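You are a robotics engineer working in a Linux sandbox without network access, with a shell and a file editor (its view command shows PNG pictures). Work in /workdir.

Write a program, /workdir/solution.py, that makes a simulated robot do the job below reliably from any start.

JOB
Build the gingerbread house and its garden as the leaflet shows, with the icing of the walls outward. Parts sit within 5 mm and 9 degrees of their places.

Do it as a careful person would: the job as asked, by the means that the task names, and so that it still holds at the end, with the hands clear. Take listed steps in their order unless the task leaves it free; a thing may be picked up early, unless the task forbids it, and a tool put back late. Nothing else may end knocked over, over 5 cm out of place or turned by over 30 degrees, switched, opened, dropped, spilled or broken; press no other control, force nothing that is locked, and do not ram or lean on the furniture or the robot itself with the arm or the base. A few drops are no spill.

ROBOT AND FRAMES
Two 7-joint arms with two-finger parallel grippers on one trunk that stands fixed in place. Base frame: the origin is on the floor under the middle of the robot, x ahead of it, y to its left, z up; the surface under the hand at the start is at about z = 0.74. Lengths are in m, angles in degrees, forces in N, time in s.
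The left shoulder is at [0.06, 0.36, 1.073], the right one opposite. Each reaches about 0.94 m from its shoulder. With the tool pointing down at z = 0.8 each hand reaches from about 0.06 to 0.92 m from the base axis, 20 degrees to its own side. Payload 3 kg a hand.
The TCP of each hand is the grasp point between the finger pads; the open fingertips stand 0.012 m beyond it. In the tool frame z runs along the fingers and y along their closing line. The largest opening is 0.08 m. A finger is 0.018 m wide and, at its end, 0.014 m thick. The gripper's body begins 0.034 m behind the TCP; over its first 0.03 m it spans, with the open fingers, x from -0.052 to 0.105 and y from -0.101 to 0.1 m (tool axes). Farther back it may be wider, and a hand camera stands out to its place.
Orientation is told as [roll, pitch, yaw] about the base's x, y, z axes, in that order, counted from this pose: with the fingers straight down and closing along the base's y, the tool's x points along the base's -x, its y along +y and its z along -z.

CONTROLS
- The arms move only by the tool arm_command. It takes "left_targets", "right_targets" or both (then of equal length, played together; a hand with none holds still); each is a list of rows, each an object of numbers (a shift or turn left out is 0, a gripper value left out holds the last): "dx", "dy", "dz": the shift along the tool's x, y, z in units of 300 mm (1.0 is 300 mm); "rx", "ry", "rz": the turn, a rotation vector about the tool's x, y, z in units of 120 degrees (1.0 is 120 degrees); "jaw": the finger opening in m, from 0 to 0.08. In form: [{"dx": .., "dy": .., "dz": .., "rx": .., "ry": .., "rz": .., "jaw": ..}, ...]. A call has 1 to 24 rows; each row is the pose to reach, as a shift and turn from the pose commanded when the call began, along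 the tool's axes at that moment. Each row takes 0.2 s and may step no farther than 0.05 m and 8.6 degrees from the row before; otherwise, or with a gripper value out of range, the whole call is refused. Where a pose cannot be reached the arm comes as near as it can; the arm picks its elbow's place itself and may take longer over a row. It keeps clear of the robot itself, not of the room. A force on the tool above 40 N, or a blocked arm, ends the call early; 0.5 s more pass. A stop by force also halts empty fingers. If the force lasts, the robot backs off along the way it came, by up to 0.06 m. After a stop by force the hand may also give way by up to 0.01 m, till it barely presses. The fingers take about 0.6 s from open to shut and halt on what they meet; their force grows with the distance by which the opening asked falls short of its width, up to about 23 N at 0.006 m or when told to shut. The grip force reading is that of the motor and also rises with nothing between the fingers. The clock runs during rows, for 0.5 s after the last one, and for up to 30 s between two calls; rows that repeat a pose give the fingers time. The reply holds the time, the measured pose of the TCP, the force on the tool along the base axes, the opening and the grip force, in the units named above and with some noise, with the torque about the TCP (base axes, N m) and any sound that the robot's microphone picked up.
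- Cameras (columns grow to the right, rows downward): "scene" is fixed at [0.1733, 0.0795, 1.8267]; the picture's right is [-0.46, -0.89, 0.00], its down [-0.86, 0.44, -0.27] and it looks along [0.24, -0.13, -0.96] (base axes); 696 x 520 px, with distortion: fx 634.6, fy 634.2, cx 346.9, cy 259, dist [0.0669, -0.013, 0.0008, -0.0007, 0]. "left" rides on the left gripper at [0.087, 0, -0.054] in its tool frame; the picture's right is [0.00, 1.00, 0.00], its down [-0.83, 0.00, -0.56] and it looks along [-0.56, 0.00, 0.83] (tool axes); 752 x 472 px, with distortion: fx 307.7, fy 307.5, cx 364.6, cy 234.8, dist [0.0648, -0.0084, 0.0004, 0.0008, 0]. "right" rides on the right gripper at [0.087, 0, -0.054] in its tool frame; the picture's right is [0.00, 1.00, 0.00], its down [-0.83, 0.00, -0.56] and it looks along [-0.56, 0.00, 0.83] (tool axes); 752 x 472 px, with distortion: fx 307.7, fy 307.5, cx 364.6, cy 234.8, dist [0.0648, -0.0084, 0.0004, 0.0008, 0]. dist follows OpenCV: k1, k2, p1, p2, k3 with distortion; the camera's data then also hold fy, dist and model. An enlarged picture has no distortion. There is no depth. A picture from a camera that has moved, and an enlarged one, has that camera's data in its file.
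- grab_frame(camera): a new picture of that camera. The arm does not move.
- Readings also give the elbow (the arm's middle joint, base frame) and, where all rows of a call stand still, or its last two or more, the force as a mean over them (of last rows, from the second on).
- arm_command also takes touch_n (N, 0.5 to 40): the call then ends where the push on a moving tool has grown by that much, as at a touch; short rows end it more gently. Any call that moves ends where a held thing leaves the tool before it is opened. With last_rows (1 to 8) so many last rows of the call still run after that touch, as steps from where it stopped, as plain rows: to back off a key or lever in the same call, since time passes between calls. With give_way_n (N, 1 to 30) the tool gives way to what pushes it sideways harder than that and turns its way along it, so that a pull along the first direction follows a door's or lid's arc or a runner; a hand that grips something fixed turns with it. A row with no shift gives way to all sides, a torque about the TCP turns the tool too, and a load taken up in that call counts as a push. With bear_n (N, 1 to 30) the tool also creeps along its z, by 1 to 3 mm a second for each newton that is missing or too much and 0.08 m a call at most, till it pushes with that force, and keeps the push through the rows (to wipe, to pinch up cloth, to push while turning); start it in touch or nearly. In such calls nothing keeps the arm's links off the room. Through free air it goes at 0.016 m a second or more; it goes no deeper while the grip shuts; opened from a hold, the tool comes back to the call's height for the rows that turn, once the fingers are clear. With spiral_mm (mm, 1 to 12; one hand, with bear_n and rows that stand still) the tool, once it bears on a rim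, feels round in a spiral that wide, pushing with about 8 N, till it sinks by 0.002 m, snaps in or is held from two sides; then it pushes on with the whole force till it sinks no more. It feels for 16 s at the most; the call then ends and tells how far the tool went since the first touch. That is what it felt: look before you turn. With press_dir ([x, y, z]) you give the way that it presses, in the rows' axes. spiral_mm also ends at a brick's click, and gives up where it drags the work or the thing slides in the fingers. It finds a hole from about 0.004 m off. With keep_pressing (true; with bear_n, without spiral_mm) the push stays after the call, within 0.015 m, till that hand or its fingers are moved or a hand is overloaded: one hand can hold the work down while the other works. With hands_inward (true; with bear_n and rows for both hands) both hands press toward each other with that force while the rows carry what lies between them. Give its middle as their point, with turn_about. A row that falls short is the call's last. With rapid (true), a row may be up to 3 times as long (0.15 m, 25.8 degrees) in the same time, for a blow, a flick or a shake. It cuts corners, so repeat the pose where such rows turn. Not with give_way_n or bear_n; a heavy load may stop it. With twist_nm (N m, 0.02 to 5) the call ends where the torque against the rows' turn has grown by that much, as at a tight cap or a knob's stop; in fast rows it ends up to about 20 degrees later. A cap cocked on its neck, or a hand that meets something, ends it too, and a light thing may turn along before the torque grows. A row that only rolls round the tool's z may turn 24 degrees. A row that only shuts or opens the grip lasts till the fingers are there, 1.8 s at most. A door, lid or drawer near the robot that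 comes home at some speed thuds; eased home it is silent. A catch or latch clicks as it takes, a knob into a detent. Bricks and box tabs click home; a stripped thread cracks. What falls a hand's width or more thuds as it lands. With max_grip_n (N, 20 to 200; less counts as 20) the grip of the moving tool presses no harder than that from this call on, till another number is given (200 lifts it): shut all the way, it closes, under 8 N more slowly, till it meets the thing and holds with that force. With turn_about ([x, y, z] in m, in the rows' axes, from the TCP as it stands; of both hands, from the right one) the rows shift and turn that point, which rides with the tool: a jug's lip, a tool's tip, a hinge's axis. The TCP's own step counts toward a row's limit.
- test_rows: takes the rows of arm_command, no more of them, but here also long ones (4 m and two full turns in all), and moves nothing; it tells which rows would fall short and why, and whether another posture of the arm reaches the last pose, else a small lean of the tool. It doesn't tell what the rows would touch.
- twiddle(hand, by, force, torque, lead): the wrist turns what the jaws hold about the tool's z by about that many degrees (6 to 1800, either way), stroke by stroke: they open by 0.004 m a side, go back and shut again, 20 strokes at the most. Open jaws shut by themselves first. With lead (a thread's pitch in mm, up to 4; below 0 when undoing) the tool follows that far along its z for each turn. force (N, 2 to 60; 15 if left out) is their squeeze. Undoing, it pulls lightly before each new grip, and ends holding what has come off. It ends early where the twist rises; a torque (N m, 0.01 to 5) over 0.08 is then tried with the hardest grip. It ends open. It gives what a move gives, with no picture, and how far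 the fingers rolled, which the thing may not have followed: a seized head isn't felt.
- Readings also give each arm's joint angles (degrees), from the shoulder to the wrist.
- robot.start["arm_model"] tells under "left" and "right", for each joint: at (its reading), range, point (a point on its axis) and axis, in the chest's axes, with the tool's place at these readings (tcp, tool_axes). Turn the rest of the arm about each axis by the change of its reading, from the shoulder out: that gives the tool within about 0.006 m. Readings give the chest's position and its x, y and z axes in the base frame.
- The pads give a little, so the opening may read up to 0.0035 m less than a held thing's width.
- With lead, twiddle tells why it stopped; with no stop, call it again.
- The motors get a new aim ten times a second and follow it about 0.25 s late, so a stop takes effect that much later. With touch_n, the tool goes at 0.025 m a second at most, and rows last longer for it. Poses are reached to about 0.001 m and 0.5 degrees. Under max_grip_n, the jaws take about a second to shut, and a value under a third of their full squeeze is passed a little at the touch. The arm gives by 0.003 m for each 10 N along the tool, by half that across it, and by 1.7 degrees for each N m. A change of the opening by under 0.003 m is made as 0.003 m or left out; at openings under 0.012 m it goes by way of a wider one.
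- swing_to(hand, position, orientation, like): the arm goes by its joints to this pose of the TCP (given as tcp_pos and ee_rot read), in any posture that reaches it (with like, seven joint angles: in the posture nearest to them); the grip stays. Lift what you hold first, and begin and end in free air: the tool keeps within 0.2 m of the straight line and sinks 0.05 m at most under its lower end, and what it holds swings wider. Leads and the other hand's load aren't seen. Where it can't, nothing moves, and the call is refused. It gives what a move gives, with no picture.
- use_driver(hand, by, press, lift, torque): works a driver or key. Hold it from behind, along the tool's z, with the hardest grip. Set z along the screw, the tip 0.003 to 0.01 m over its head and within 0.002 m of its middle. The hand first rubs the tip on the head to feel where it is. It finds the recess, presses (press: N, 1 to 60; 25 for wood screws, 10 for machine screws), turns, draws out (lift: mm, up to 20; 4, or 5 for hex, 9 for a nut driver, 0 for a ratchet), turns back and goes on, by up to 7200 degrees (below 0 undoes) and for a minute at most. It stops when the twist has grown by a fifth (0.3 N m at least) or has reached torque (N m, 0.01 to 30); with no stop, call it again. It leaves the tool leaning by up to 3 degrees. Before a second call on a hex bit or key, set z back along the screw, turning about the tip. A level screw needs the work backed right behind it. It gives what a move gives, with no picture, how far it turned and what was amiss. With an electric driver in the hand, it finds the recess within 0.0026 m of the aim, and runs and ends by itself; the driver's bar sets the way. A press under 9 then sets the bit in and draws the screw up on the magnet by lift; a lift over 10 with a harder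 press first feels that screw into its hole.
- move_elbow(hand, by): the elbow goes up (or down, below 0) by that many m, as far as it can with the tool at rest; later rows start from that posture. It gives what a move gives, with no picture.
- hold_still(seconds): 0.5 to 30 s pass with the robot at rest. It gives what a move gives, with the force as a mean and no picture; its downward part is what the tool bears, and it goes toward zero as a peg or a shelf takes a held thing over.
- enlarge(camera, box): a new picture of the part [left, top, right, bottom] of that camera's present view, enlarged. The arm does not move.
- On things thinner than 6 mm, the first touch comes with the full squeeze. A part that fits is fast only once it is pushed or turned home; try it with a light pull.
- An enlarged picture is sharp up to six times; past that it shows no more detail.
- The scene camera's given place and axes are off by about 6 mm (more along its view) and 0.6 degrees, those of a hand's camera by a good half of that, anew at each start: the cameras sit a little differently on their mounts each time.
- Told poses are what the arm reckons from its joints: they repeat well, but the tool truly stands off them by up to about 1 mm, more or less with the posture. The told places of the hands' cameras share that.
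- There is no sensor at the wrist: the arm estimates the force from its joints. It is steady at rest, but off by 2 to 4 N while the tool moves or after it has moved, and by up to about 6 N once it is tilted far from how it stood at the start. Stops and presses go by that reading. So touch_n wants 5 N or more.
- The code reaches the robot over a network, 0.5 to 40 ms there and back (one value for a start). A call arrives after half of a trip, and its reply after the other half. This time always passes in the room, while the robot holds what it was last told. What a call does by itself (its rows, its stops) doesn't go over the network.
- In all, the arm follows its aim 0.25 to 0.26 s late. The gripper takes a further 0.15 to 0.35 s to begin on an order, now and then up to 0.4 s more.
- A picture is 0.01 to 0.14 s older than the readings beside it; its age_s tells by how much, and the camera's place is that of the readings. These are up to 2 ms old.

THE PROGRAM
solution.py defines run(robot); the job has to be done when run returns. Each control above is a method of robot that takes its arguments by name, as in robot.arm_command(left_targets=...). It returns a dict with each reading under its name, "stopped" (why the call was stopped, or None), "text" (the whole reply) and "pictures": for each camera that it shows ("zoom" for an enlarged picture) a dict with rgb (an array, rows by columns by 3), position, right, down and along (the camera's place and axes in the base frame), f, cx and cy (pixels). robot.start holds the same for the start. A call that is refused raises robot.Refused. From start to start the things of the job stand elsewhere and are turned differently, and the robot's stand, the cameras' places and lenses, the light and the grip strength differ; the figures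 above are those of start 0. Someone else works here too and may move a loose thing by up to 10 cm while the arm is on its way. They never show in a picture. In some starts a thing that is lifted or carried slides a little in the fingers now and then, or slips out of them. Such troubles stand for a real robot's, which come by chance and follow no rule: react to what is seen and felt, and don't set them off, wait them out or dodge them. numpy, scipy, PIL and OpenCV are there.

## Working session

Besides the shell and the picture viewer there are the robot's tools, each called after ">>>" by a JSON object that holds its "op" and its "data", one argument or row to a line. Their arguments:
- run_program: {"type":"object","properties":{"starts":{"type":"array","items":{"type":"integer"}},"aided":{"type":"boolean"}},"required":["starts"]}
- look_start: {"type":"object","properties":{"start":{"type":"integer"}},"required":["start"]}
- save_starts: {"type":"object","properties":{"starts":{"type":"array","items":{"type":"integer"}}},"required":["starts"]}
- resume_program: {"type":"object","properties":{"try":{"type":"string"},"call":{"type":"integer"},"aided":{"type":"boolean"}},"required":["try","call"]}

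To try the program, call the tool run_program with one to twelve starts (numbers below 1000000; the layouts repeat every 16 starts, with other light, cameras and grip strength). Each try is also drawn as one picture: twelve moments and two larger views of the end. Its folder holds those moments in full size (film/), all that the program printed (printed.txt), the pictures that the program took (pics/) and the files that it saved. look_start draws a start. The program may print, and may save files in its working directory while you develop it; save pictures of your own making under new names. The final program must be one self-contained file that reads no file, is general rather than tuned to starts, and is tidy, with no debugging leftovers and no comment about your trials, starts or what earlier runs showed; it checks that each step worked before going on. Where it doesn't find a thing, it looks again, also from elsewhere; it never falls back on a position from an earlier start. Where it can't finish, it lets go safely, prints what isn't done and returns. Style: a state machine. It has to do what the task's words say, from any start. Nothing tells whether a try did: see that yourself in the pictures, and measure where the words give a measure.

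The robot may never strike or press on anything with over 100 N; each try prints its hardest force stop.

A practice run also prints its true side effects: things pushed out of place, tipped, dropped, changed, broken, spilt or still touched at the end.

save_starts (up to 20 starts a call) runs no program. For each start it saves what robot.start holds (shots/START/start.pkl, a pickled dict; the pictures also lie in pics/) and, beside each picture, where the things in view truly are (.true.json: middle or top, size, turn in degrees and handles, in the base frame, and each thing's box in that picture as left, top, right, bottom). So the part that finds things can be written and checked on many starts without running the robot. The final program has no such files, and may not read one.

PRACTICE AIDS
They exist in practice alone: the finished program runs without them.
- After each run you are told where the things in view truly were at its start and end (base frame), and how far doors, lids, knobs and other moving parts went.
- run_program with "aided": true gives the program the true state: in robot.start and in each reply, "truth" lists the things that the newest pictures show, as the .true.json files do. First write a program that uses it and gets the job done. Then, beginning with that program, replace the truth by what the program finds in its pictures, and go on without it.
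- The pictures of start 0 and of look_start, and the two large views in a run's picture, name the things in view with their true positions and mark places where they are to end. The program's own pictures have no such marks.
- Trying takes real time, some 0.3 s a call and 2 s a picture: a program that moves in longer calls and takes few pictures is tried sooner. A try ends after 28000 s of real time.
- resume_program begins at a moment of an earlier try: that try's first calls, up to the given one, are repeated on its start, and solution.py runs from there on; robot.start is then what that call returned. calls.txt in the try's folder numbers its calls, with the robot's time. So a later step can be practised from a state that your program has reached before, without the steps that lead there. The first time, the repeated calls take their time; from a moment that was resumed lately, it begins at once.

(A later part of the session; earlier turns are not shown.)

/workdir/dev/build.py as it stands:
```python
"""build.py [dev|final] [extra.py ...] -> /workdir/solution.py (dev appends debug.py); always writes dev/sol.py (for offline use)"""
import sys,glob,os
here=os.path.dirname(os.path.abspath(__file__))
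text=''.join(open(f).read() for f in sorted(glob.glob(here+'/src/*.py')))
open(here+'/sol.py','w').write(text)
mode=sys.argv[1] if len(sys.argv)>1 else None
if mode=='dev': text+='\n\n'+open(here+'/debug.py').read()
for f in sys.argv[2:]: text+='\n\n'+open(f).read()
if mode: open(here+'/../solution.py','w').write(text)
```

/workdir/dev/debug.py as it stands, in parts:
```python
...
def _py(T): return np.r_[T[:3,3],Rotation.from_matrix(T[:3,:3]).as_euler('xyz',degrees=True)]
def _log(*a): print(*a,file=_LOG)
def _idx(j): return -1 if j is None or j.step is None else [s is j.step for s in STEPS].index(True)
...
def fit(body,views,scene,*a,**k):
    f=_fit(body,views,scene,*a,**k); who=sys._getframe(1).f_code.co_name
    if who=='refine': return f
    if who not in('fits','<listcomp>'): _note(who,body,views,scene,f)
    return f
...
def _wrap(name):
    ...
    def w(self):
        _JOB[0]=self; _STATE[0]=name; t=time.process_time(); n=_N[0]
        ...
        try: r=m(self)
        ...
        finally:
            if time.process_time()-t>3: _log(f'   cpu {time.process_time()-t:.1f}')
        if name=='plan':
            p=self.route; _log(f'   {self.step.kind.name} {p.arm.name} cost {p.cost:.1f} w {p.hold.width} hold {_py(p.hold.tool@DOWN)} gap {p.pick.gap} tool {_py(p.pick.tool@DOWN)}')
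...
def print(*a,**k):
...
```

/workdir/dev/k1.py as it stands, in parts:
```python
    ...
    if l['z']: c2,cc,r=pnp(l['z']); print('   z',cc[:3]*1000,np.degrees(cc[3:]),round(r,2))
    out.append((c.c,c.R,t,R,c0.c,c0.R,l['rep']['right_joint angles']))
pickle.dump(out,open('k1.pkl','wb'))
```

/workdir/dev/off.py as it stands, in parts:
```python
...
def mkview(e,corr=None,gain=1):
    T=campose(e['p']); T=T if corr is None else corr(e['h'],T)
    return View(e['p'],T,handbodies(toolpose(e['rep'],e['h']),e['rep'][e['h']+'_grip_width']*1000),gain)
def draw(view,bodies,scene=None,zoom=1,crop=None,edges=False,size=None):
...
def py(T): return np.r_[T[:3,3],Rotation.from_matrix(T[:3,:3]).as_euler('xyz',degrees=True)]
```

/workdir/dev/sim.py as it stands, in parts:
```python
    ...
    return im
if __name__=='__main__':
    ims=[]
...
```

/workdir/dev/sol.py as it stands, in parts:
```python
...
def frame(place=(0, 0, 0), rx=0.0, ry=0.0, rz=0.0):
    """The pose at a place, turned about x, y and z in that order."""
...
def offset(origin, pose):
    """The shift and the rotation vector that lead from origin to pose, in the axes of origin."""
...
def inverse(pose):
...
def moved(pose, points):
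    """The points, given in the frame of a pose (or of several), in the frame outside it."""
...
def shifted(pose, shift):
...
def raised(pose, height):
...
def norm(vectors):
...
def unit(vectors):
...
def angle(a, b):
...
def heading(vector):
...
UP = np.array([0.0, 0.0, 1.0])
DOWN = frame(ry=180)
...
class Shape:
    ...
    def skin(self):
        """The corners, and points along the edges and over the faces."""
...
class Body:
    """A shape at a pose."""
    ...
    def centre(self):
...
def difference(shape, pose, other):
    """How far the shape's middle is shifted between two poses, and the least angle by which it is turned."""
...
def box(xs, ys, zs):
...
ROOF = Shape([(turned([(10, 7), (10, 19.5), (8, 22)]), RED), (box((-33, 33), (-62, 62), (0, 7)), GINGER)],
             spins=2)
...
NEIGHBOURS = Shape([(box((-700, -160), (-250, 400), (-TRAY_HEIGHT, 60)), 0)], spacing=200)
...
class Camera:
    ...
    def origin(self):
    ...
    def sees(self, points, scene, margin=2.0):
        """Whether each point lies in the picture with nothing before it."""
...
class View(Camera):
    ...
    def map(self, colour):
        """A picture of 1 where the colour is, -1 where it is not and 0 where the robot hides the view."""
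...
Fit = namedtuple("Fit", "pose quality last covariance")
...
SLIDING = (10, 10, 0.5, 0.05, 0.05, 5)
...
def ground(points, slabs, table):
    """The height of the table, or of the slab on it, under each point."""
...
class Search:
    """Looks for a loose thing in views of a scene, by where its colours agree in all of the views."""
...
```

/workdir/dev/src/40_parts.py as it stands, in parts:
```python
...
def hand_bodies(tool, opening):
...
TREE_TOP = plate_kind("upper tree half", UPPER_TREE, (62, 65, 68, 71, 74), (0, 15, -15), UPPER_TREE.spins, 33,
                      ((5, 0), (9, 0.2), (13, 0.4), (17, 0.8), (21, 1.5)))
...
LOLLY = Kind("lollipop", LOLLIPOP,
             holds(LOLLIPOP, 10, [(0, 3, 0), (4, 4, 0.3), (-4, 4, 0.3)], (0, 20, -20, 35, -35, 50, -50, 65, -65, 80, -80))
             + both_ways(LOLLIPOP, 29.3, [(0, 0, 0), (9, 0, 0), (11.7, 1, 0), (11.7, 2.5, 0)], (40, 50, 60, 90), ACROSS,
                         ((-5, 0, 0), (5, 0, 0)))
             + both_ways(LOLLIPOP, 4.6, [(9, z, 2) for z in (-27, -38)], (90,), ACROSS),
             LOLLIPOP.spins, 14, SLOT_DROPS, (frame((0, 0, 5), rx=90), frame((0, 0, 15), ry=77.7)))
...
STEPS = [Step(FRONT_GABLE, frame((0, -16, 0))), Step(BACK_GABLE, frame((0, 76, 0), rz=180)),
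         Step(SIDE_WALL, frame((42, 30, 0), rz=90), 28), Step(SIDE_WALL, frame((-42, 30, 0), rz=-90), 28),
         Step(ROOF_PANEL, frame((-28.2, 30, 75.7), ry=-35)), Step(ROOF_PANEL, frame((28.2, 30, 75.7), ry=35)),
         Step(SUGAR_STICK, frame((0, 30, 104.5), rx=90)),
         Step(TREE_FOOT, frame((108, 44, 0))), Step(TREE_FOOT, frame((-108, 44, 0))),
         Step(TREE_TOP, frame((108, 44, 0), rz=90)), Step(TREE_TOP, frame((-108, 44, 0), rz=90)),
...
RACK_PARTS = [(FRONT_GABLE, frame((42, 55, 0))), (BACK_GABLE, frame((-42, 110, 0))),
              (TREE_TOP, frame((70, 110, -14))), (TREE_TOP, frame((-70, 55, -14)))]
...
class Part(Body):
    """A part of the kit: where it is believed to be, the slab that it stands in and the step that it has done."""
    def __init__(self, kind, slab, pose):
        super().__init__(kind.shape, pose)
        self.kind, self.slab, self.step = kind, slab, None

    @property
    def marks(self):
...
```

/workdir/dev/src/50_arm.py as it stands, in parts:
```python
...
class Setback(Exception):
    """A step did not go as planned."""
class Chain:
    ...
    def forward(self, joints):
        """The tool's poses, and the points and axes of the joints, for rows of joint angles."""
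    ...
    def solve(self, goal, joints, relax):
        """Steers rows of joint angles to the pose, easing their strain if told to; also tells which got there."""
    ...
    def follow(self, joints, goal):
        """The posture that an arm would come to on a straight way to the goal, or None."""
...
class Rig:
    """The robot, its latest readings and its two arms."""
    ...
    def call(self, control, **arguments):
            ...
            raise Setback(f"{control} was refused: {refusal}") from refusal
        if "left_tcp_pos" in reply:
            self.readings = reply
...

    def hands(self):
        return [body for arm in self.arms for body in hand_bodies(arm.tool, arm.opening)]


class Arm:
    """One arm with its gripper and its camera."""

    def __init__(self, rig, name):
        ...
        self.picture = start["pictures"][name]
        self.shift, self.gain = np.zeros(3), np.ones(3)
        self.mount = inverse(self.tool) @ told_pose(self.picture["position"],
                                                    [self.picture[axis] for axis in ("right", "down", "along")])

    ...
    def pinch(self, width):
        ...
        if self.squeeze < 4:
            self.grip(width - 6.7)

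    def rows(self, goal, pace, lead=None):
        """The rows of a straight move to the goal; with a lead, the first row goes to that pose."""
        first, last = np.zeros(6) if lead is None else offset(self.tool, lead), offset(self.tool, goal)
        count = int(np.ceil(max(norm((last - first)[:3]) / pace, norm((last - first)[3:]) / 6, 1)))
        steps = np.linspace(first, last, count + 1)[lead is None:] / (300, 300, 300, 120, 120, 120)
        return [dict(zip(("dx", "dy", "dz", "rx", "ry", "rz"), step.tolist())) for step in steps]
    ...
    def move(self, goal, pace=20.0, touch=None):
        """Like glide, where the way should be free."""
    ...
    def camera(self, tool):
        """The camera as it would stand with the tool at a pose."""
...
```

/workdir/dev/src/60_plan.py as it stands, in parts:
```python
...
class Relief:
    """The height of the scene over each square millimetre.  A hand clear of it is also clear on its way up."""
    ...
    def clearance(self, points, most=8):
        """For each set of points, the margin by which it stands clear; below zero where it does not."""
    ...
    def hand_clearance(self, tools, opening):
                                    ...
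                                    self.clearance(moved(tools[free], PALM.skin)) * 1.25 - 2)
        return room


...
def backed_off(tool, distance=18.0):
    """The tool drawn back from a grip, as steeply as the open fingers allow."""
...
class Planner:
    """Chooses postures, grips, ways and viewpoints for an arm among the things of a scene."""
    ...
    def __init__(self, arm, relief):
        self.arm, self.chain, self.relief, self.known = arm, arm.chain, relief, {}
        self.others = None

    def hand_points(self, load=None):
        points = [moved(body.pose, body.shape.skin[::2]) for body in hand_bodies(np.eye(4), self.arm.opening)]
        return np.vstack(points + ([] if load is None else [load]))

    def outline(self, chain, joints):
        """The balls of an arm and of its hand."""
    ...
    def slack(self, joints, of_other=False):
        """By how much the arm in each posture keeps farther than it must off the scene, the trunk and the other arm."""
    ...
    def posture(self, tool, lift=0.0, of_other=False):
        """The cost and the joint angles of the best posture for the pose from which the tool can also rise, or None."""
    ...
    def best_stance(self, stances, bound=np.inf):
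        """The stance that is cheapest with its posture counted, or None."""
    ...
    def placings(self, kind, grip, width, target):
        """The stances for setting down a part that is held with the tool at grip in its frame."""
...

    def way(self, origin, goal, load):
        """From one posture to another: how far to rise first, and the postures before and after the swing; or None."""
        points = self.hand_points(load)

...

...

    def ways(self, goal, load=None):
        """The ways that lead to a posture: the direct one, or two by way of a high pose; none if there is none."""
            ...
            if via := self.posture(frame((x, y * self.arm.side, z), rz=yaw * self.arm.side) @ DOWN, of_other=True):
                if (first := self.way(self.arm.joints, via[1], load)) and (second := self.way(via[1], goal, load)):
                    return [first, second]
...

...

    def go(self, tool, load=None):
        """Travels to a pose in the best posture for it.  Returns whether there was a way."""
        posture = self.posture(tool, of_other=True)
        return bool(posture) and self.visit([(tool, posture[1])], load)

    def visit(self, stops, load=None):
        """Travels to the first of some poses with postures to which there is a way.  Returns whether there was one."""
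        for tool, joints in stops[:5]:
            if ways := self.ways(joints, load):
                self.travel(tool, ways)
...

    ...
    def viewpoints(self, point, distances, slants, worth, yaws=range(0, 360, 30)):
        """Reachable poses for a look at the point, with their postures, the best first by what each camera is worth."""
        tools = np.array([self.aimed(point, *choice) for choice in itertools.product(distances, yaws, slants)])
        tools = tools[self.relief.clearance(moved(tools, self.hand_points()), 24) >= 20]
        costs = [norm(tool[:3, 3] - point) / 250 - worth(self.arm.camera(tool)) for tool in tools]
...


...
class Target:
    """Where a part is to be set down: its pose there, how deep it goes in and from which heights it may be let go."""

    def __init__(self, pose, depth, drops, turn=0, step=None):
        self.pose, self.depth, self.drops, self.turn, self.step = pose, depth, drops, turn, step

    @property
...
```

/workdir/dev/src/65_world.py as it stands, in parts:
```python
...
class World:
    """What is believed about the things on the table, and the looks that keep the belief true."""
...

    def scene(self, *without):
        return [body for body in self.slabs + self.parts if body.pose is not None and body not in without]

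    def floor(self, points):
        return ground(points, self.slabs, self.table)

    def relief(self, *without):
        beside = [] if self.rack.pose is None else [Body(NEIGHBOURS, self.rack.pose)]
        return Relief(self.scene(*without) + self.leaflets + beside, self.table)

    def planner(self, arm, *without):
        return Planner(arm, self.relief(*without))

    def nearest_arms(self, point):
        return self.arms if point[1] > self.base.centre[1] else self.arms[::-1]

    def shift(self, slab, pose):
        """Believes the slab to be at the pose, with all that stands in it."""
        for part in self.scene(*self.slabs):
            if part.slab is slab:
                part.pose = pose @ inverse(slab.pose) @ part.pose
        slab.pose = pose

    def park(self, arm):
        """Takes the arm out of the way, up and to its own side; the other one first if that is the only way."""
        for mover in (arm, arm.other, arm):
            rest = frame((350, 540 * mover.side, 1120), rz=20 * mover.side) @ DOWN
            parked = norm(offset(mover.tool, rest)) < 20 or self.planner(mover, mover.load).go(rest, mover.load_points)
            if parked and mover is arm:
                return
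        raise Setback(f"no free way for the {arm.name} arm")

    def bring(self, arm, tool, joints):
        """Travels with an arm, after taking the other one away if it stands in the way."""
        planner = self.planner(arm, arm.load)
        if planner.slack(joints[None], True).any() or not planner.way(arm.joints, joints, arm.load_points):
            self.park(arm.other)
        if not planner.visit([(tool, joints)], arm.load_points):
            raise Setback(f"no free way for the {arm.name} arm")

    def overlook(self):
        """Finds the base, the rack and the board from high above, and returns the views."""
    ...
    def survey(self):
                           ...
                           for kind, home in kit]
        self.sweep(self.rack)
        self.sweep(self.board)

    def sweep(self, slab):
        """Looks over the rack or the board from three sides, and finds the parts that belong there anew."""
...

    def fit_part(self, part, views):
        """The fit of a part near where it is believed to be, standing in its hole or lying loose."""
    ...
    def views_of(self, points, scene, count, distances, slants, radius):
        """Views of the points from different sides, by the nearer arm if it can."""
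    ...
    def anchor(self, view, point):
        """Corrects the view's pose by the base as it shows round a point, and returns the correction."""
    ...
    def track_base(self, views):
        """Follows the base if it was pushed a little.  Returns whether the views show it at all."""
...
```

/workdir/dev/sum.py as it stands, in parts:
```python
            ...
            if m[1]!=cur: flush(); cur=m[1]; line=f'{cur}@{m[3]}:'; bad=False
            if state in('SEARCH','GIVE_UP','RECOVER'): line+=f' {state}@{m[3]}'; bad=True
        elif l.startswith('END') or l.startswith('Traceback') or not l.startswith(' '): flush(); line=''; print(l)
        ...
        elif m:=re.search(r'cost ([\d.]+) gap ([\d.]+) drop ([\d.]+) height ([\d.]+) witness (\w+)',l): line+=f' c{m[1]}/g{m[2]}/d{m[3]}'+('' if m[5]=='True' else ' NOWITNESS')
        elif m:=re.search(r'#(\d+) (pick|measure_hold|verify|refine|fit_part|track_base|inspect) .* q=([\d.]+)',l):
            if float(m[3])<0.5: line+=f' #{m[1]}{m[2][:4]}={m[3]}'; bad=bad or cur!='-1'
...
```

```bash
cd /workdir/dev; python - <<'EOF'
s=open('src/60_plan.py').read()
s=s.replace('''        self.others = None

    def hand_points(self, load=None):
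        points = [moved(body.pose, body.shape.skin[::2]) for body in hand_bodies(np.eye(4), self.arm.opening)]
        return np.vstack(points + ([] if load is None else [load]))
''','''        self.others = None

    def hand_points(self):
        """Points on the hand and on what it holds, in the tool's frame."""
        load = [Body(self.arm.load.shape, self.arm.held)] if self.arm.load else []
        return np.vstack([moved(body.pose, body.shape.skin[::2]) for body in hand_bodies(np.eye(4), self.arm.opening) + load])
''')
s=s.replace('def way(self, origin, goal, load):','def way(self, origin, goal):').replace('self.hand_points(load)','self.hand_points()')
s=s.replace('def ways(self, goal, load=None):','def ways(self, goal):').replace('goal, load)','goal)').replace('via[1], load)','via[1])')
s=s.replace('def go(self, tool, load=None):','def go(self, tool):').replace('[(tool, posture[1])], load)','[(tool, posture[1])])')
s=s.replace('def visit(self, stops, load=None):','def visit(self, stops):').replace('self.ways(joints, load)','self.ways(joints)')
s=s.replace('''    def __init__(self, pose, depth, drops, turn=0, step=None):
        self.pose, self.depth, self.drops, self.turn, self.step = pose, depth, drops, turn, step
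''','''    def __init__(self, pose, slab=None, depth=0, drops=((0.8, 0), (2, 1)), turn=0):
        self.pose, self.slab, self.depth, self.drops, self.turn = pose, slab, depth, drops, turn
''')
s=s.replace('''"""Where a part is to be set down: its pose there, how deep it goes in and from which heights it may be let go."""''',
'''"""Where to set a part down: its pose, the slab that takes it, how deep it goes in and how high it may be let go."""''')
open('src/60_plan.py','w').write(s)

s=open('src/50_arm.py').read()
s=s.replace('''        self.shift, self.gain = np.zeros(3), np.ones(3)
''','''        self.shift, self.gain = np.zeros(3), np.ones(3)
        self.load, self.held, self.pinched = None, None, 0.0
''')
s=s.replace('''    """One arm with its gripper and its camera."""''','''    """One arm with its gripper and its camera.  Its load is the part that it holds, at the pose held in the tool's frame."""''')
s=s.replace('''            self.grip(width - 6.7)
''','''            self.grip(width - 6.7)
        self.pinched = self.opening

    @property
    def gripping(self):
        return self.squeeze > 1.5 and self.opening > self.pinched - 2.5
''')
s=s.replace('''
    def hands(self):
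        return [body for arm in self.arms for body in hand_bodies(arm.tool, arm.opening)]
''','')
open('src/50_arm.py','w').write(s)

s=open('src/40_parts.py').read()
s=s.replace('''        self.kind, self.slab, self.step = kind, slab, None
''','''        self.kind, self.slab, self.step, self.detours = kind, slab, None, 0
''')
open('src/40_parts.py','w').write(s)

s=open('src/65_world.py').read()
a=s.index('    def scene('); b=s.index('    def overlook(')
s=s[:a]+'''    def scene(self, *without):
        return [body for body in self.slabs + self.parts if body.pose is not None and body not in without]

    def waiting(self):
        """The parts that are in sight and not yet built in."""
        return [part for part in self.scene(*self.slabs) if part.step is None]

    def floor(self, points):
        return ground(points, self.slabs, self.table)

    def relief(self, *without, extra=()):
        beside = [] if self.rack.pose is None else [Body(NEIGHBOURS, self.rack.pose)]
        return Relief([*self.scene(*without), *self.leaflets, *beside, *extra], self.table)

    def planner(self, arm):
        return Planner(arm, self.relief(arm.load))

    def nearest_arms(self, point):
        return self.arms if point[1] > self.base.centre[1] else self.arms[::-1]

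    def shift(self, slab, pose):
        """Believes the slab to be at the pose, with all that stands in it."""
        for part in self.scene(*self.slabs):
            if part.slab is slab:
                part.pose = pose @ inverse(slab.pose) @ part.pose
        slab.pose = pose

    def park(self, arm):
        """Takes the arm out of the way, up and to its own side; the other one first if that is the only way."""
        for mover in (arm, arm.other, arm):
            rest = frame((350, 540 * mover.side, 1120), rz=20 * mover.side) @ DOWN
            if (norm(offset(mover.tool, rest)) < 20 or self.planner(mover).go(rest)) and mover is arm:
                return
        raise Setback(f"no free way for the {arm.name} arm")

    def bring(self, arm, tool, joints):
        """Travels with an arm, after taking the other one away if it stands in the way."""
        planner = self.planner(arm)
        if planner.slack(joints[None], True).any() or not planner.way(arm.joints, joints):
            self.park(arm.other)
        if not planner.visit([(tool, joints)]):
            raise Setback(f"no free way for the {arm.name} arm")

'''+s[b:]
s=s.replace('''        self.sweep(self.rack)
        self.sweep(self.board)
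''','''        self.sweep(self.rack, self.parts[:len(RACK_PARTS)])
        self.sweep(self.board, self.parts[len(RACK_PARTS):])
''')
a=s.index('    def sweep('); b=s.index('    def fit_part(')
s=s[:a]+'''    def sweep(self, slab, parts, aside=(0, 0, 0)):
        """Looks over a slab, or beside it, from three sides, and finds the parts anew."""
        middle = slab.pose[:3, 3] + (-20, 25 * (slab is self.board), 0) + aside
        views = self.views_of(middle + box((-120, 0, 120), (-150, 0, 150), (25,)), self.scene(), 3, (320,), (5, 30), None)
        found = fit(slab, views, self.scene(slab), SLIDING, (10, 5, 3))
        if found.quality > 0.3:
            self.shift(slab, found.pose)
        self.locate(parts, views, middle)

    def locate(self, parts, views, middle):
        """Checks the parts against the views, and searches round the middle for those that are not where they were."""
        for part in parts:
            if part.pose is not None and sum(view.sees(part.marks, self.scene(part), 8).mean() for view in views) > 1.2:
                found = self.fit_part(part, views)
                if found.quality > (0.25 if part.slab else 0.5):
                    part.pose = found.pose
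                else:
                    part.pose = part.slab = None
        area = np.r_[middle[:2] - 260, self.table + 3], np.r_[middle[:2] + 260, self.table + 80]
        for part in parts * 2:
            if part.pose is None:
                fits = Search(part.shape, views, self.scene(), self.floor).fits(area)
                if fits and fits[0].quality > 0.55:
                    part.pose = fits[0].pose
                    part.pose = self.fit_part(part, views).pose

'''+s[b:]
s+='''

class Strategy:
    """Decides by which arm and grip a part is moved, and where it is laid down in between if one grip will not do."""

    def __init__(self, world):
        self.world = world

    def goal(self, step):
        base = self.world.base
        return Target(base.pose @ step.goal, base, step.kind.depth, step.kind.drops, step.entry_turn)

    def planners(self, part, relief):
        return [Planner(arm, relief) for arm in self.world.nearest_arms(part.centre)]

    @staticmethod
    def cheapest(planners, kind, pickings, target, bound=np.inf):
        """The best plan of the nearer arm, unless the other has a much better one; or None."""
        plan = planners[0].plan(kind, pickings, target, bound)
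        if not plan or plan.cost > 5:
            return planners[1].plan(kind, pickings, target, plan.cost - 1.5 if plan else bound) or plan
        return plan

    def direct(self, part, target, avoid=()):
        """The plan for bringing the part to the target with one grip, or None."""
        planners = self.planners(part, self.world.relief(part))
        return self.cheapest(planners, part.kind, planners[0].pickings(part, avoid), target)

    def shelves(self, part, shun):
        """Poses in which the part could rest on the board, the roomiest spots first; shun is a part to keep away from."""
        board, others = self.world.board, [other for other in self.world.waiting() if other is not part]
        spots = moved(board.pose, box(range(-90, 91, 15), range(-120, 121, 15), (0,)))
        room = np.full(len(spots), 100.0)
        for other in others:
            tall = other is shun or other.marks[:, 2].max() > board.pose[2, 3] + 35
            room = np.minimum(room, norm(spots[:, None, :2] - other.marks[:, :2]).min(1) - 40 * tall)
        room -= norm(spots - board.centre) / 5
        relief, rests = self.world.relief(part), part.kind.rests[:1]
        for _ in range(4):
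            spot = spots[np.argmax(room)]
            room[norm(spots - spot) < 55] = -np.inf
            for rest, yaw in itertools.product(rests, range(0, 360, 45)):
                pose = frame(spot, rz=heading(board.pose[:3, 0]) + yaw) @ shifted(rest, -moved(rest, part.shape.centre) * (1, 1, 0))
                points = moved(pose, part.shape.skin)
                if ((np.abs(moved(inverse(board.pose), points)[:, :2]) < (112, 147)).all()
                        and relief.clearance(points + 9 * UP) >= 8 and (yaw == 0 or abs(rest[2, 2]) < 0.9 or part.shape is ROOF)):
                    yield pose

    def detour(self, part, target, avoid=(), shun=None, bound=np.inf):
        """The plan for laying the part on the board, so that it is easy to bring to the target from there; or None."""
        planners, best = self.planners(part, self.world.relief(part)), None
        pickings = planners[0].pickings(part, avoid)
        for pose in self.shelves(part, shun) if pickings else ():
            plan = self.cheapest(planners, part.kind, pickings, Target(pose), bound)
            if not plan or (best and best.cost < plan.cost + 0.5 and best.target.pose[0, 3] != pose[0, 3]):
                continue
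            onward = planners[0].pickings(Part(part.kind, None, pose))
            onward = self.cheapest(planners, part.kind, onward, target, bound - plan.cost)
            total = plan.cost + (onward.cost if onward else 30)
            if total < bound:
                bound, best = total, plan
        return best

    def within_reach(self, part, *without, extra=()):
        """Whether the part could be gripped, with some things taken away and others added."""
        planners = self.planners(part, self.world.relief(part, *without, extra=extra))
        return any(planner.best_stance(stances, 11 - hold.cost)
                   for hold, stances in planners[0].pickings(part) for planner in planners)

    def obstacle(self, part):
        """The part that has to be moved before this one can be gripped, or None."""
        near = sorted((other for other in self.world.waiting() if other is not part and other.detours < 2),
                      key=lambda other: norm(other.centre - part.centre))[:4]
        for count in range(1, len(near) + 1):
            for group in itertools.combinations(near, count):
                if self.within_reach(part, *group):
                    return next((other for other in group if self.within_reach(other)), None)
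        return None

    def endangered(self, step):
        """A loose part that could no longer be gripped once the step is done, or None."""
        loose = [part for part in self.world.waiting() if not part.slab]
        built = Body(step.kind.shape, self.goal(step).pose)
        for part in loose:
            if (part.kind is not step.kind and not part.detours and norm(part.centre - built.centre) < 220
                    and not self.within_reach(part, *loose, extra=[built]) and self.within_reach(part, *loose)):
                return part
        return None
'''
open('src/65_world.py','w').write(s)
EOF
cat > src/70_job.py <<'EOF'


# ------------------------------------------------------------------------------------------ job

State = Enum("State", "SURVEY NEXT CHOOSE SEARCH STUDY PLAN PICK CARRY SET_DOWN ALIGN SEAT RELEASE VERIFY RECOVER "
                      "INSPECT LET_GO PARK DONE")


class Job:
    """The state machine.  Each state is a method that returns the next state or raises a Setback."""

    PATIENCE = 10

    def __init__(self, robot):
        self.world = World(Rig(robot))
        self.strategy = Strategy(self.world)
        self.surveyed, self.inspections = False, 0
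        self.step, self.setbacks, self.searches, self.failed_grips = None, 0, 0, []
        self.part = self.needed = self.last_seen = self.origin = self.route = self.arm = None
        self.stance = self.seat_pose = self.height = None
        self.drift, self.witness, self.seatings = np.eye(4), False, 0

    def run(self):
        state = State.SURVEY
        while state is not State.DONE:
            try:
                state = getattr(self, state.name.lower())()
            except Setback as setback:
                print(f"{self.step.kind.name if self.step else 'table'}, {state.name.lower()}: {setback}")
                self.setbacks += 1
                following = State.RECOVER if self.setbacks < self.PATIENCE + 3 else State.LET_GO
                state = {State.LET_GO: State.PARK, State.PARK: State.DONE}.get(state, following)
        for step in self.steps_left():
            print(f"Not done: {step.kind.name}")

    def steps_left(self):
        return [step for step in STEPS if not any(part.step is step for part in self.world.parts)]

    def candidates(self):
        return [part for part in self.world.parts if part.kind is self.step.kind and part.step is None]

    # Finding out what to do.

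    def survey(self):
        self.world.survey()
        self.surveyed = True
        return State.NEXT

    def next(self):
        left = self.steps_left()
        self.step, self.setbacks, self.searches, self.failed_grips = left[0] if left else None, 0, 0, []
        self.last_seen = None
        return State.CHOOSE if left else State.INSPECT

    def choose(self):
        """Of the parts that would do for the step, takes the easiest; but first one that the step would wall in."""
        parts = [part for part in self.candidates() if part.pose is not None]
        if self.setbacks >= self.PATIENCE:
            return State.PARK
        if len(parts) < sum(step.kind is self.step.kind for step in self.steps_left()) and not (parts and self.searches):
            return State.SEARCH
        goal = self.strategy.goal(self.step)
        plans = [len(parts) > 1 and self.strategy.direct(part, goal, self.failed_grips) for part in parts]
        self.needed = parts[np.argmin([plan.cost if plan else 99 - part.centre[2] / 100 for part, plan in zip(parts, plans)])]
        self.part = self.strategy.endangered(self.step) or self.needed
        return State.PLAN if self.part.slab is self.world.rack else State.STUDY

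    def search(self):
        """Looks for the step's parts, first where one was last seen and then farther and farther from there."""
        world, from_rack = self.world, any(self.step.kind is kind for kind, _ in RACK_PARTS)
        near = self.last_seen if self.last_seen is not None else (world.rack if from_rack else world.board).centre
        places = [(slab, np.array(aside)) for slab in world.slabs for aside in ((0, 0, 0), (150, 0, 0))]
        places.append((world.board, np.array((0, -170, 0))))
        places.sort(key=lambda place: norm(place[0].centre + place[1] - near) + norm(place[1]))
        slab, aside = places[self.searches % len(places)]
        self.searches += 1
        if self.searches == 2:
            world.overlook()
        world.sweep(slab, [part for part in world.parts if part in world.waiting() or part in self.candidates()], aside)
        if all(part.pose is None for part in self.candidates()):
            raise Setback("not found")
        return State.CHOOSE

    def study(self):
        """Looks closely at the chosen part, to know just how it lies."""
        part = self.part
        self.last_seen = part.centre
        found = self.world.fit_part(part, self.world.study(part))
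        if found.quality < (0.35 if part.slab else 0.55):
            part.pose = part.slab = None
            self.setbacks += 0.5
            return State.SEARCH
        part.pose = found.pose
        return State.PLAN

    def plan(self):
        """Plans to bring the part to its place, to lay it down in a better way first or to clear what hinders it."""
        part, strategy = self.part, self.strategy
        goal = strategy.goal(next(step for step in self.steps_left() if step.kind is part.kind))
        self.route = strategy.direct(part, goal, self.failed_grips) if part is self.needed else None
        if part.detours < 3 and (not self.route or self.route.cost > 9):
            bound = self.route.cost + 1 if self.route else np.inf
            shun = None if part is self.needed else self.needed
            self.route = strategy.detour(part, goal, self.failed_grips, shun, bound) or self.route
        if self.route:
            return State.PICK
        if part is not self.needed:
            part.detours += 1
            return State.CHOOSE
        self.part = strategy.obstacle(part)
        if self.part in (None, part):
            self.failed_grips = []
            raise Setback("no grip would do")
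        return State.STUDY

    # Moving a part.

    def pick(self):
        """Looks at the part once more from just above, grips it and lifts it."""
        world, part, (_, arm, hold, stance, _) = self.world, self.part, self.route
        self.arm, self.last_seen = arm, part.centre
        arm.grip(hold.width + 2 * stance.gap)
        above = raised(backed_off(stance.tool), 35)
        joints = arm.chain.follow(stance.joints, above)
        if joints is None:
            self.failed_grips.append(stance.tool)
            raise Setback("the part cannot be reached")
        world.bring(arm, above, joints)
        view = arm.look(part.centre, part.shape.radius + 15)
        found = fit(part, [view], world.scene(part), (1, 1, 0.3, 0.3, 0.3, 1), (4, 2.5, 1.5), frame(part.centre))
        if found.quality < 0.3 and view.fill(part, world.scene(part))[1] > 0.25:
            self.setbacks += 1
            return State.STUDY if self.setbacks < self.PATIENCE else State.PARK
        tool = shifted(stance.tool, (found.quality > 0.3) * (moved(found.pose, part.shape.centre) - part.centre))
        self.failed_grips.append(stance.tool)
        arm.move(backed_off(tool), 5, touch=10)
        arm.move(tool, 2.5, touch=8)
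        arm.pinch(hold.width)
        if not (arm.gripping and -5.5 < arm.opening - hold.width < 2.5 and arm.opening > 2):
            raise Setback(f"the fingers closed to {arm.opening:.0f} mm")
        self.failed_grips.pop()
        arm.load, arm.held, self.seatings = part, inverse(hold.tool), 0
        self.origin = Target(part.pose, part.slab, part.kind.depth * bool(part.slab), ((0.8, 0), (4, 1), (8, 2)))
        way, part.slab = part.pose[:3, 2] if self.origin.depth else UP, None
        arm.move(shifted(arm.tool, way * 25), 4)
        return State.CARRY

    def check_hold(self):
        if not self.arm.gripping:
            raise Setback("the part slipped out of the fingers")
        self.part.pose = self.arm.tool @ self.arm.held
        self.last_seen = self.part.centre

    def tool_at(self, height, turn=0.0):
        """Where the tool has to be told to go for the held part to stand at a height over its place."""
        middle = frame(self.seat_pose[:3, 3])
        pose = raised(middle @ frame(rz=turn) @ inverse(middle) @ self.seat_pose, height)
        return inverse(self.drift) @ pose @ inverse(self.arm.held)

    def carry(self):
        """Brings the part over its place, to where it hangs clear of all round it."""
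        world, arm, part, target = self.world, self.arm, self.part, self.route.target
        self.check_hold()
        building = target.slab is world.base
        if building:
            target.pose = self.strategy.goal(self.step).pose
        planner = world.planner(arm)
        self.stance = planner.best_stance(planner.placings(part.kind, inverse(arm.held), self.route.hold.width, target))
        if not self.stance:
            self.seatings += 3
            raise Setback("the part cannot be set down with this grip")
        self.seat_pose, self.drift = self.stance.tool @ arm.held, np.eye(4)
        heights = np.arange(target.depth + 10, 150, 4)
        poses = np.array([self.tool_at(height, target.turn) @ arm.held for height in heights])
        self.height = heights[np.argmax(planner.relief.clearance(moved(poses, part.shape.skin)) >= 7)]
        above = self.tool_at(self.height, target.turn)
        joints = arm.chain.follow(self.stance.joints, above)
        if joints is None:
            self.seatings += 3
            raise Setback("the place cannot be reached")
        if norm(offset(arm.tool, above)) < 25:
            arm.move(above, 4, touch=10)
        else:
            world.bring(arm, above, joints)
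        self.check_hold()
        if not building:
            return State.SET_DOWN
        self.call_witness()
        return State.ALIGN

    def open_and_rise(self, opening):
        arm, arm.load = self.arm, None
        arm.grip(opening)
        arm.move(backed_off(arm.tool), 5)
        arm.move(raised(arm.tool, 35), 10)

    def set_down(self):
        """Lays the part aside, or puts it back, to take it anew from there."""
        part, target = self.part, self.route.target
        self.arm.glide(self.tool_at(self.stance.drop), 2, touch=7)
        self.check_hold()
        if part.pose[2, 3] > self.seat_pose[2, 3] + self.stance.drop + 6:
            raise Setback("the part was held up over its resting place")
        part.pose, part.slab, part.detours = self.seat_pose, target.slab, part.detours + 1
        self.failed_grips = []
        self.open_and_rise(self.route.hold.width + 2 * self.stance.gap)
        return State.CHOOSE

    # Building a part in.

    def call_witness(self):
        """Brings the other arm's camera to where it sees the held part from the side, and its place."""
        world, part, tool = self.world, self.part, self.stance.tool
        points = np.vstack([part.marks, moved(self.seat_pose, part.shape.core)])
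        scene, middle = world.scene(part), points.mean(0)
        scene += hand_bodies(tool, self.arm.opening)

        def worth(camera):
            sideways = abs(unit(middle - camera.origin) @ tool[:3, 1])
            return 4 * camera.sees(points, scene).mean() + 2 * min(sideways, 0.65)

        planner = world.planner(self.arm.other)
        planner.others = np.array([self.arm.joints, self.stance.joints])
        self.witness = planner.visit(planner.viewpoints(middle, (340, 410, 480), (45, 55, 65), worth))
        if not self.witness:
            world.park(self.arm.other)

    def look_at_place(self):
        """Views of the part and its place by the witness and by the hand's own camera, corrected by the base."""
        world, point = self.world, self.seat_pose[:3, 3]
        middle = (self.part.centre + point) / 2
        views = [self.arm.other.look(middle, self.part.shape.radius + 55)] if self.witness else []
        views.append(self.arm.look())
        before = world.base.pose
        if not world.track_base(views):
            raise Setback("the base is not where it was")
        self.seat_pose = world.base.pose @ inverse(before) @ self.seat_pose
        self.drift = [world.anchor(view, point) for view in views][-1]
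        return views

    def fit_in_hand(self, views, leeway):
        tool, spread = self.drift @ self.arm.tool, leeway * np.array([3, 0.6, 3, 2, 6, 2])
        reaches = (8, 5, 3, 2, 1.5) if leeway > 0.3 else (2, 1.5)
        found = fit(Body(self.part.shape, tool @ self.arm.held), views, self.world.scene(self.part), spread, reaches, tool)
        return found._replace(pose=inverse(tool) @ found.pose)

    def measure_hold(self, views, margin):
        """Fits the part in the fingers; that it has slipped much is believed only if the fit is better by the margin."""
        stayed, slipped = (self.fit_in_hand(views, leeway) for leeway in (0.2, 1 if self.witness else 0.4))
        found = slipped if slipped.quality > stayed.quality + margin else stayed
        if found.quality > 0.35:
            self.arm.held = found.pose
        self.part.pose = self.drift @ self.arm.tool @ self.arm.held

    def align(self):
        """Measures the part against its place, and lowers it to just over the mouth."""
        target = self.route.target
        self.check_hold()
        views = self.look_at_place()
        self.measure_hold(views, 0.02)
        for support in self.world.scene(*self.world.slabs):
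            if self.part.kind is TREE_TOP and support.step and norm(support.pose[:3, 3] - self.seat_pose[:3, 3]) < 10:
                support.pose = self.world.fit_part(support, views).pose
                self.seat_pose[:2, 3] = moved(support.pose, (0, 0, 40))[:2]
        if self.height < target.depth + 25:
            return State.SEAT
        self.arm.move(self.tool_at(self.height - 4, target.turn), 3, touch=8)
        self.height = target.depth + 12
        self.arm.move(self.tool_at(self.height, target.turn), 2.5, touch=7)
        return State.ALIGN

    def seat(self):
        """Lowers the part gently into its place."""
        arm, target = self.arm, self.route.target
        self.seatings += 1
        if target.turn:
            arm.move(self.tool_at(self.height - 2), 2, touch=10)
        arm.move(self.tool_at(target.depth + 4), 2, touch=7)
        goal = self.tool_at(self.stance.drop)
        if not arm.glide(goal, 1.5, touch=7, lead=self.tool_at(target.depth + 2)) and arm.tool[2, 3] > goal[2, 3] + 2.5:
            arm.glide(goal, 1.0, touch=7)
        self.check_hold()
        self.measure_hold(self.look_at_place(), 0.15)
        shift, turn = difference(self.part.shape, self.part.pose, raised(self.seat_pose, self.stance.drop))
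        if shift > 4.5 or turn > 8:
            raise Setback(f"the part stopped {shift:.0f} mm and {turn:.0f} degrees off its place")
        return State.RELEASE

    def release(self):
        self.part.pose, self.part.slab = self.seat_pose, self.world.base
        self.open_and_rise(self.route.hold.width + 2 * self.stance.gap)
        return State.VERIFY

    def verify(self):
        """Checks that the part sits in its place."""
        world, part = self.world, self.part
        views = self.look_at_place()
        for leeway, closer in ((0.6, True), (0.85, False)):
            found = fit(part, views, world.scene(part), (3, 3, 4, 4, 4, 4), (6, 4, 2.5, 1.5))
            shift, turn = difference(part.shape, found.pose, self.seat_pose)
            if found.quality > 0.45 and shift < 5 * leeway and turn < 9 * leeway:
                part.pose, part.step = found.pose, self.step
                return State.NEXT
            if closer:
                views = world.study(part)
                for view in views:
                    world.anchor(view, part.centre)
        part.pose, part.slab = (found.pose, world.base) if found.quality > 0.45 else (None, None)
        raise Setback(f"the part sits {shift:.0f} mm and {turn:.0f} degrees off its place")

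    def inspect(self):
        return State.PARK

    # When things go wrong, and at the end.

    def recover(self):
        """After a setback: tries again with the part if it is still held, or puts it back; else begins the step anew."""
        arm = self.arm
        if not self.surveyed:
            return State.SURVEY if self.setbacks < 3 else State.PARK
        if arm and arm.load and arm.gripping:
            if self.height and norm((arm.tool @ arm.held - self.seat_pose)[:2, 3]) < 15:
                arm.move(raised(arm.tool, max(self.tool_at(self.height)[2, 3] - arm.tool[2, 3], 0)), 3)
            if (self.seatings >= 4 and self.origin.slab is not self.world.base) or self.setbacks >= self.PATIENCE:
                self.route = self.route._replace(target=self.origin)
            return State.CARRY
        if arm and arm.load:
            self.part.pose = None
        if arm and (arm.load or arm.tool[2, 3] < self.world.table + 160):
            self.open_and_rise(max(arm.opening, self.route.hold.width + 2 * self.route.pick.gap))
        return State.CHOOSE if self.step else State.INSPECT

    def let_go(self):
        """Lowers what is still held until it touches something, and leaves it there."""
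        if self.arm and self.arm.load:
            self.arm.glide(raised(self.arm.tool, self.world.table + 15 - self.arm.tool[2, 3]), 3, touch=6)
            self.open_and_rise(self.arm.opening + 10)
        return State.PARK

    def park(self):
        for arm in self.world.arms:
            self.world.park(arm)
        return State.DONE


def run(robot):
    Job(robot).run()
EOF
python - <<'EOF'
s=open('/workdir/dev/debug.py').read()
a=s.index("        if name=='plan':"); b=s.index("        return r\n    setattr")
s=s[:a]+'''        if name=='plan' and r is State.PICK:
            p=self.route; _log(f'   {self.part.kind.name} {p.arm.name} cost {p.cost:.1f} w {p.hold.width} hold {_py(p.hold.tool@DOWN)} gap {p.pick.gap} tool {_py(p.pick.tool@DOWN)}')
            if p.target.slab is not self.world.base: _log(f'   NOTE detour({self.part.kind.name})')
        if name=='pick': _log(f'   opening {self.arm.opening:.1f} squeeze {self.arm.squeeze:.0f} width {self.route.hold.width}')
        if name=='carry': _log(f'   cost {self.stance.cost:.1f} gap {self.stance.gap} drop {self.stance.drop} height {self.height} witness {self.witness} tool {_py(self.stance.tool@DOWN)}')
        if name=='verify': _log('   placed',offset(self.seat_pose,self.part.pose))
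        if name=='next' and _idx(self)>=_STOP: return State.PARK
        if r is State.PARK and name!='inspect' and self.step is not None and _SKIP and not (self.arm and self.arm.load):
            _log('   NOTE SKIPPED'); self.world.parts.append(Part(self.step.kind,None,None)); self.world.parts[-1].step=self.step; return State.NEXT
'''+s[b:]
s=s.replace("who=sys._getframe(1).f_code.co_name\n","who=sys._getframe(1).f_code.co_name\n")
open('/workdir/dev/debug.py','w').write(s)
s=open('/workdir/dev/sum.py').read()
s=s.replace("measure_hold","fit_in_hand").replace("'GIVE_UP'","'LET_GO'")
open('/workdir/dev/sum.py','w').write(s)
EOF
cat > kin.py <<'EOF'
"""kinematic dry run of the whole job on the surveyed layouts (no vision)"""
from sim import *
from multiprocessing import Pool
import io,contextlib
def one(lay):
    j=world(lay); w=j.world; rig=w.rig; rig.readings=dict(rig.readings); out=[]; n=[0]
    def put(arm,q):
        T=arm.chain.forward(q[None])[0][0]; R=rig.readings; R[arm.name+'_joint angles']=q; R[arm.name+'_tcp_pos']=T[:3,3]/1000; R[arm.name+'_ee_rot']=py(T@DOWN)[3:]; n[0]+=1
    def glide(arm,goal,pace=20,touch=None,lead=None):
        q=arm.chain.follow(arm.joints,goal)
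        if q is None:
            q,_=arm.chain.solve(goal,arm.joints[None],False); q=q[0]; m=offset(arm.chain.forward(q[None])[0][0],goal)
            if norm(m)>3: out.append('!glide'); return False
        put(arm,q); return True
    def grip(arm,o): rig.readings[arm.name+'_grip_width']=max(o,0)/1000; rig.readings[arm.name+'_gripper_force']=0
    def pinch(arm,o): grip(arm,o-1); rig.readings[arm.name+'_gripper_force']=9; arm.pinched=arm.opening
    class V(Camera):
        def fill(s,*a): return 1,1
    def look(arm,*a): c=arm.camera(arm.tool); c.__class__=V; return c
    Arm.glide,Arm.swing,Arm.grip,Arm.pinch,Arm.look=glide,lambda a,g,q:put(a,q),grip,pinch,look
    sol.fit=lambda b,*a,**k:Fit(b.pose,1,1,None); sol.refine=lambda k,p,*a:Fit(p,1,1,None)
    for a in w.arms: put(a,a.joints)
    FIX={7:frame((583.85,-504.23,756.4),15.43,13.39,65.44),14:frame((574.8,-481.21,756.25),14.46,1.8,83.73)}
    for p in w.parts:
        if p.pose is None: p.pose=FIX[lay]
        elif p.kind is LOLLY and not p.slab and abs(p.pose[2,1])>.9: p.pose=frame((*p.pose[:2,3],745),rx=90,rz=heading(p.pose[:3,2])+90)
        elif 'gum' in p.kind.name and 20<angle(p.pose[:3,2],UP)<70: p.pose=frame((*p.centre[:2],740))
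    st=State.NEXT; j.surveyed=True; t0=time.process_time()
    while st is not State.DONE:
        t=time.process_time(); s0=st
        try: st=getattr(j,st.name.lower())()
        except Setback as e:
            out.append(f'[{s0.name}:{e}]'); j.setbacks+=4; st=State.RECOVER
            if j.setbacks>9:
                p=j.candidates()[0]; p.pose,p.slab,p.step=j.strategy.goal(j.step).pose,w.base,j.step; st=State.NEXT
                for a in w.arms: a.load=None
                if s0 is State.PARK: break
        if s0 is State.NEXT and j.step: out.append(f'{[s is j.step for s in STEPS].index(True)}:')
        if s0 is State.PLAN and st is State.PICK: r=j.route; out.append(f'{r.arm.name[0]}{r.cost:.1f}'+('' if r.target.slab is w.base else f'>({j.part.kind.name[:5]})'))
        if s0 is State.CARRY and st is State.ALIGN and not j.witness: out.append('NW')
        if time.process_time()-t>12: out.append(f'({s0.name} {time.process_time()-t:.0f}s)')
    print(lay,' '.join(out).replace(': ',':'),f'| moves {n[0]} cpu {time.process_time()-t0:.0f}',flush=True)
if __name__=='__main__':
    with Pool(2,maxtasksperchild=1) as P: P.map(one,[int(a) for a in sys.argv[1:]] or range(16),1)
EOF
python build.py; export OMP_NUM_THREADS=1 OPENBLAS_NUM_THREADS=1; time python kin.py 0 6
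```

```text
6 0:l0.5 1:l0.8 2:l0.7 3:l0.9 4:r1.4 5:r1.4 6:r4.4 7:l1.3 8:l0.7 9:l2.4 10:l2.3 11:l8.8 12:r6.2 13:r3.0 14:r8.6 15:r6.9 16:r3.5 17:r6.4 18:l2.7 19:l5.0 | moves 353 cpu 115multiprocessing.pool.RemoteTraceback: 
"""
Traceback (most recent call last):
  File "/workdir/dev/kin.py", line 31, in one
    try: st=getattr(j,st.name.lower())()
            ~~~~~~~~~~~~~~~~~~~~~~~~~~^^
  File "/workdir/dev/sol.py", line 1880, in recover
    self.open_and_rise(max(arm.opening, self.route.hold.width + 2 * self.route.pick.gap))
                                        ^^^^^^^^^^^^^^^
AttributeError: 'NoneType' object has no attribute 'hold'
"""

The above exception was the direct cause of the following exception:

Traceback (most recent call last):
  File "/workdir/dev/kin.py", line 44, in <module>
    with Pool(2,maxtasksperchild=1) as P: P.map(one,[int(a) for a in sys.argv[1:]] or range(16),1)
                                          ~~~~~^^^^^^^^^^^^^^^^^^^^^^^^^^^^^^^^^^^^^^^^^^^^^^^^^^^
AttributeError: 'NoneType' object has no attribute 'hold'

real	2m1.576s
user	2m26.338s
sys	0m2.049s
```

```bash
cd /workdir/dev; python - <<'EOF'
s=open('src/70_job.py').read()
s=s.replace("self.stance = self.seat_pose = self.height = None","self.stance = self.seat_pose = self.height = self.wide = None")
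s=s.replace('''        self.arm, self.last_seen = arm, part.centre
        arm.grip(hold.width + 2 * stance.gap)
''','''        self.arm, self.last_seen, self.height, self.wide = arm, part.centre, None, hold.width + 2 * stance.gap
        arm.grip(self.wide)
''')
s=s.replace('''        self.seat_pose, self.drift = self.stance.tool @ arm.held, np.eye(4)
''','''        self.seat_pose, self.drift = self.stance.tool @ arm.held, np.eye(4)
        self.wide = self.route.hold.width + 2 * self.stance.gap
''')
s=s.replace('''    def open_and_rise(self, opening):
        arm, arm.load = self.arm, None
        arm.grip(opening)
''','''    def open_and_rise(self):
        arm, arm.load = self.arm, None
        arm.grip(self.wide)
''')
s=s.replace("self.open_and_rise(self.route.hold.width + 2 * self.stance.gap)","self.open_and_rise()")
s=s.replace("self.open_and_rise(max(arm.opening, self.route.hold.width + 2 * self.route.pick.gap))","self.open_and_rise()")
s=s.replace("self.open_and_rise(self.arm.opening + 10)","self.open_and_rise()")
open('src/70_job.py','w').write(s)
EOF
python build.py dev; export OMP_NUM_THREADS=1 OPENBLAS_NUM_THREADS=1; nohup python kin.py > kin.txt 2>&1 &
```

```text
(no output)
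```

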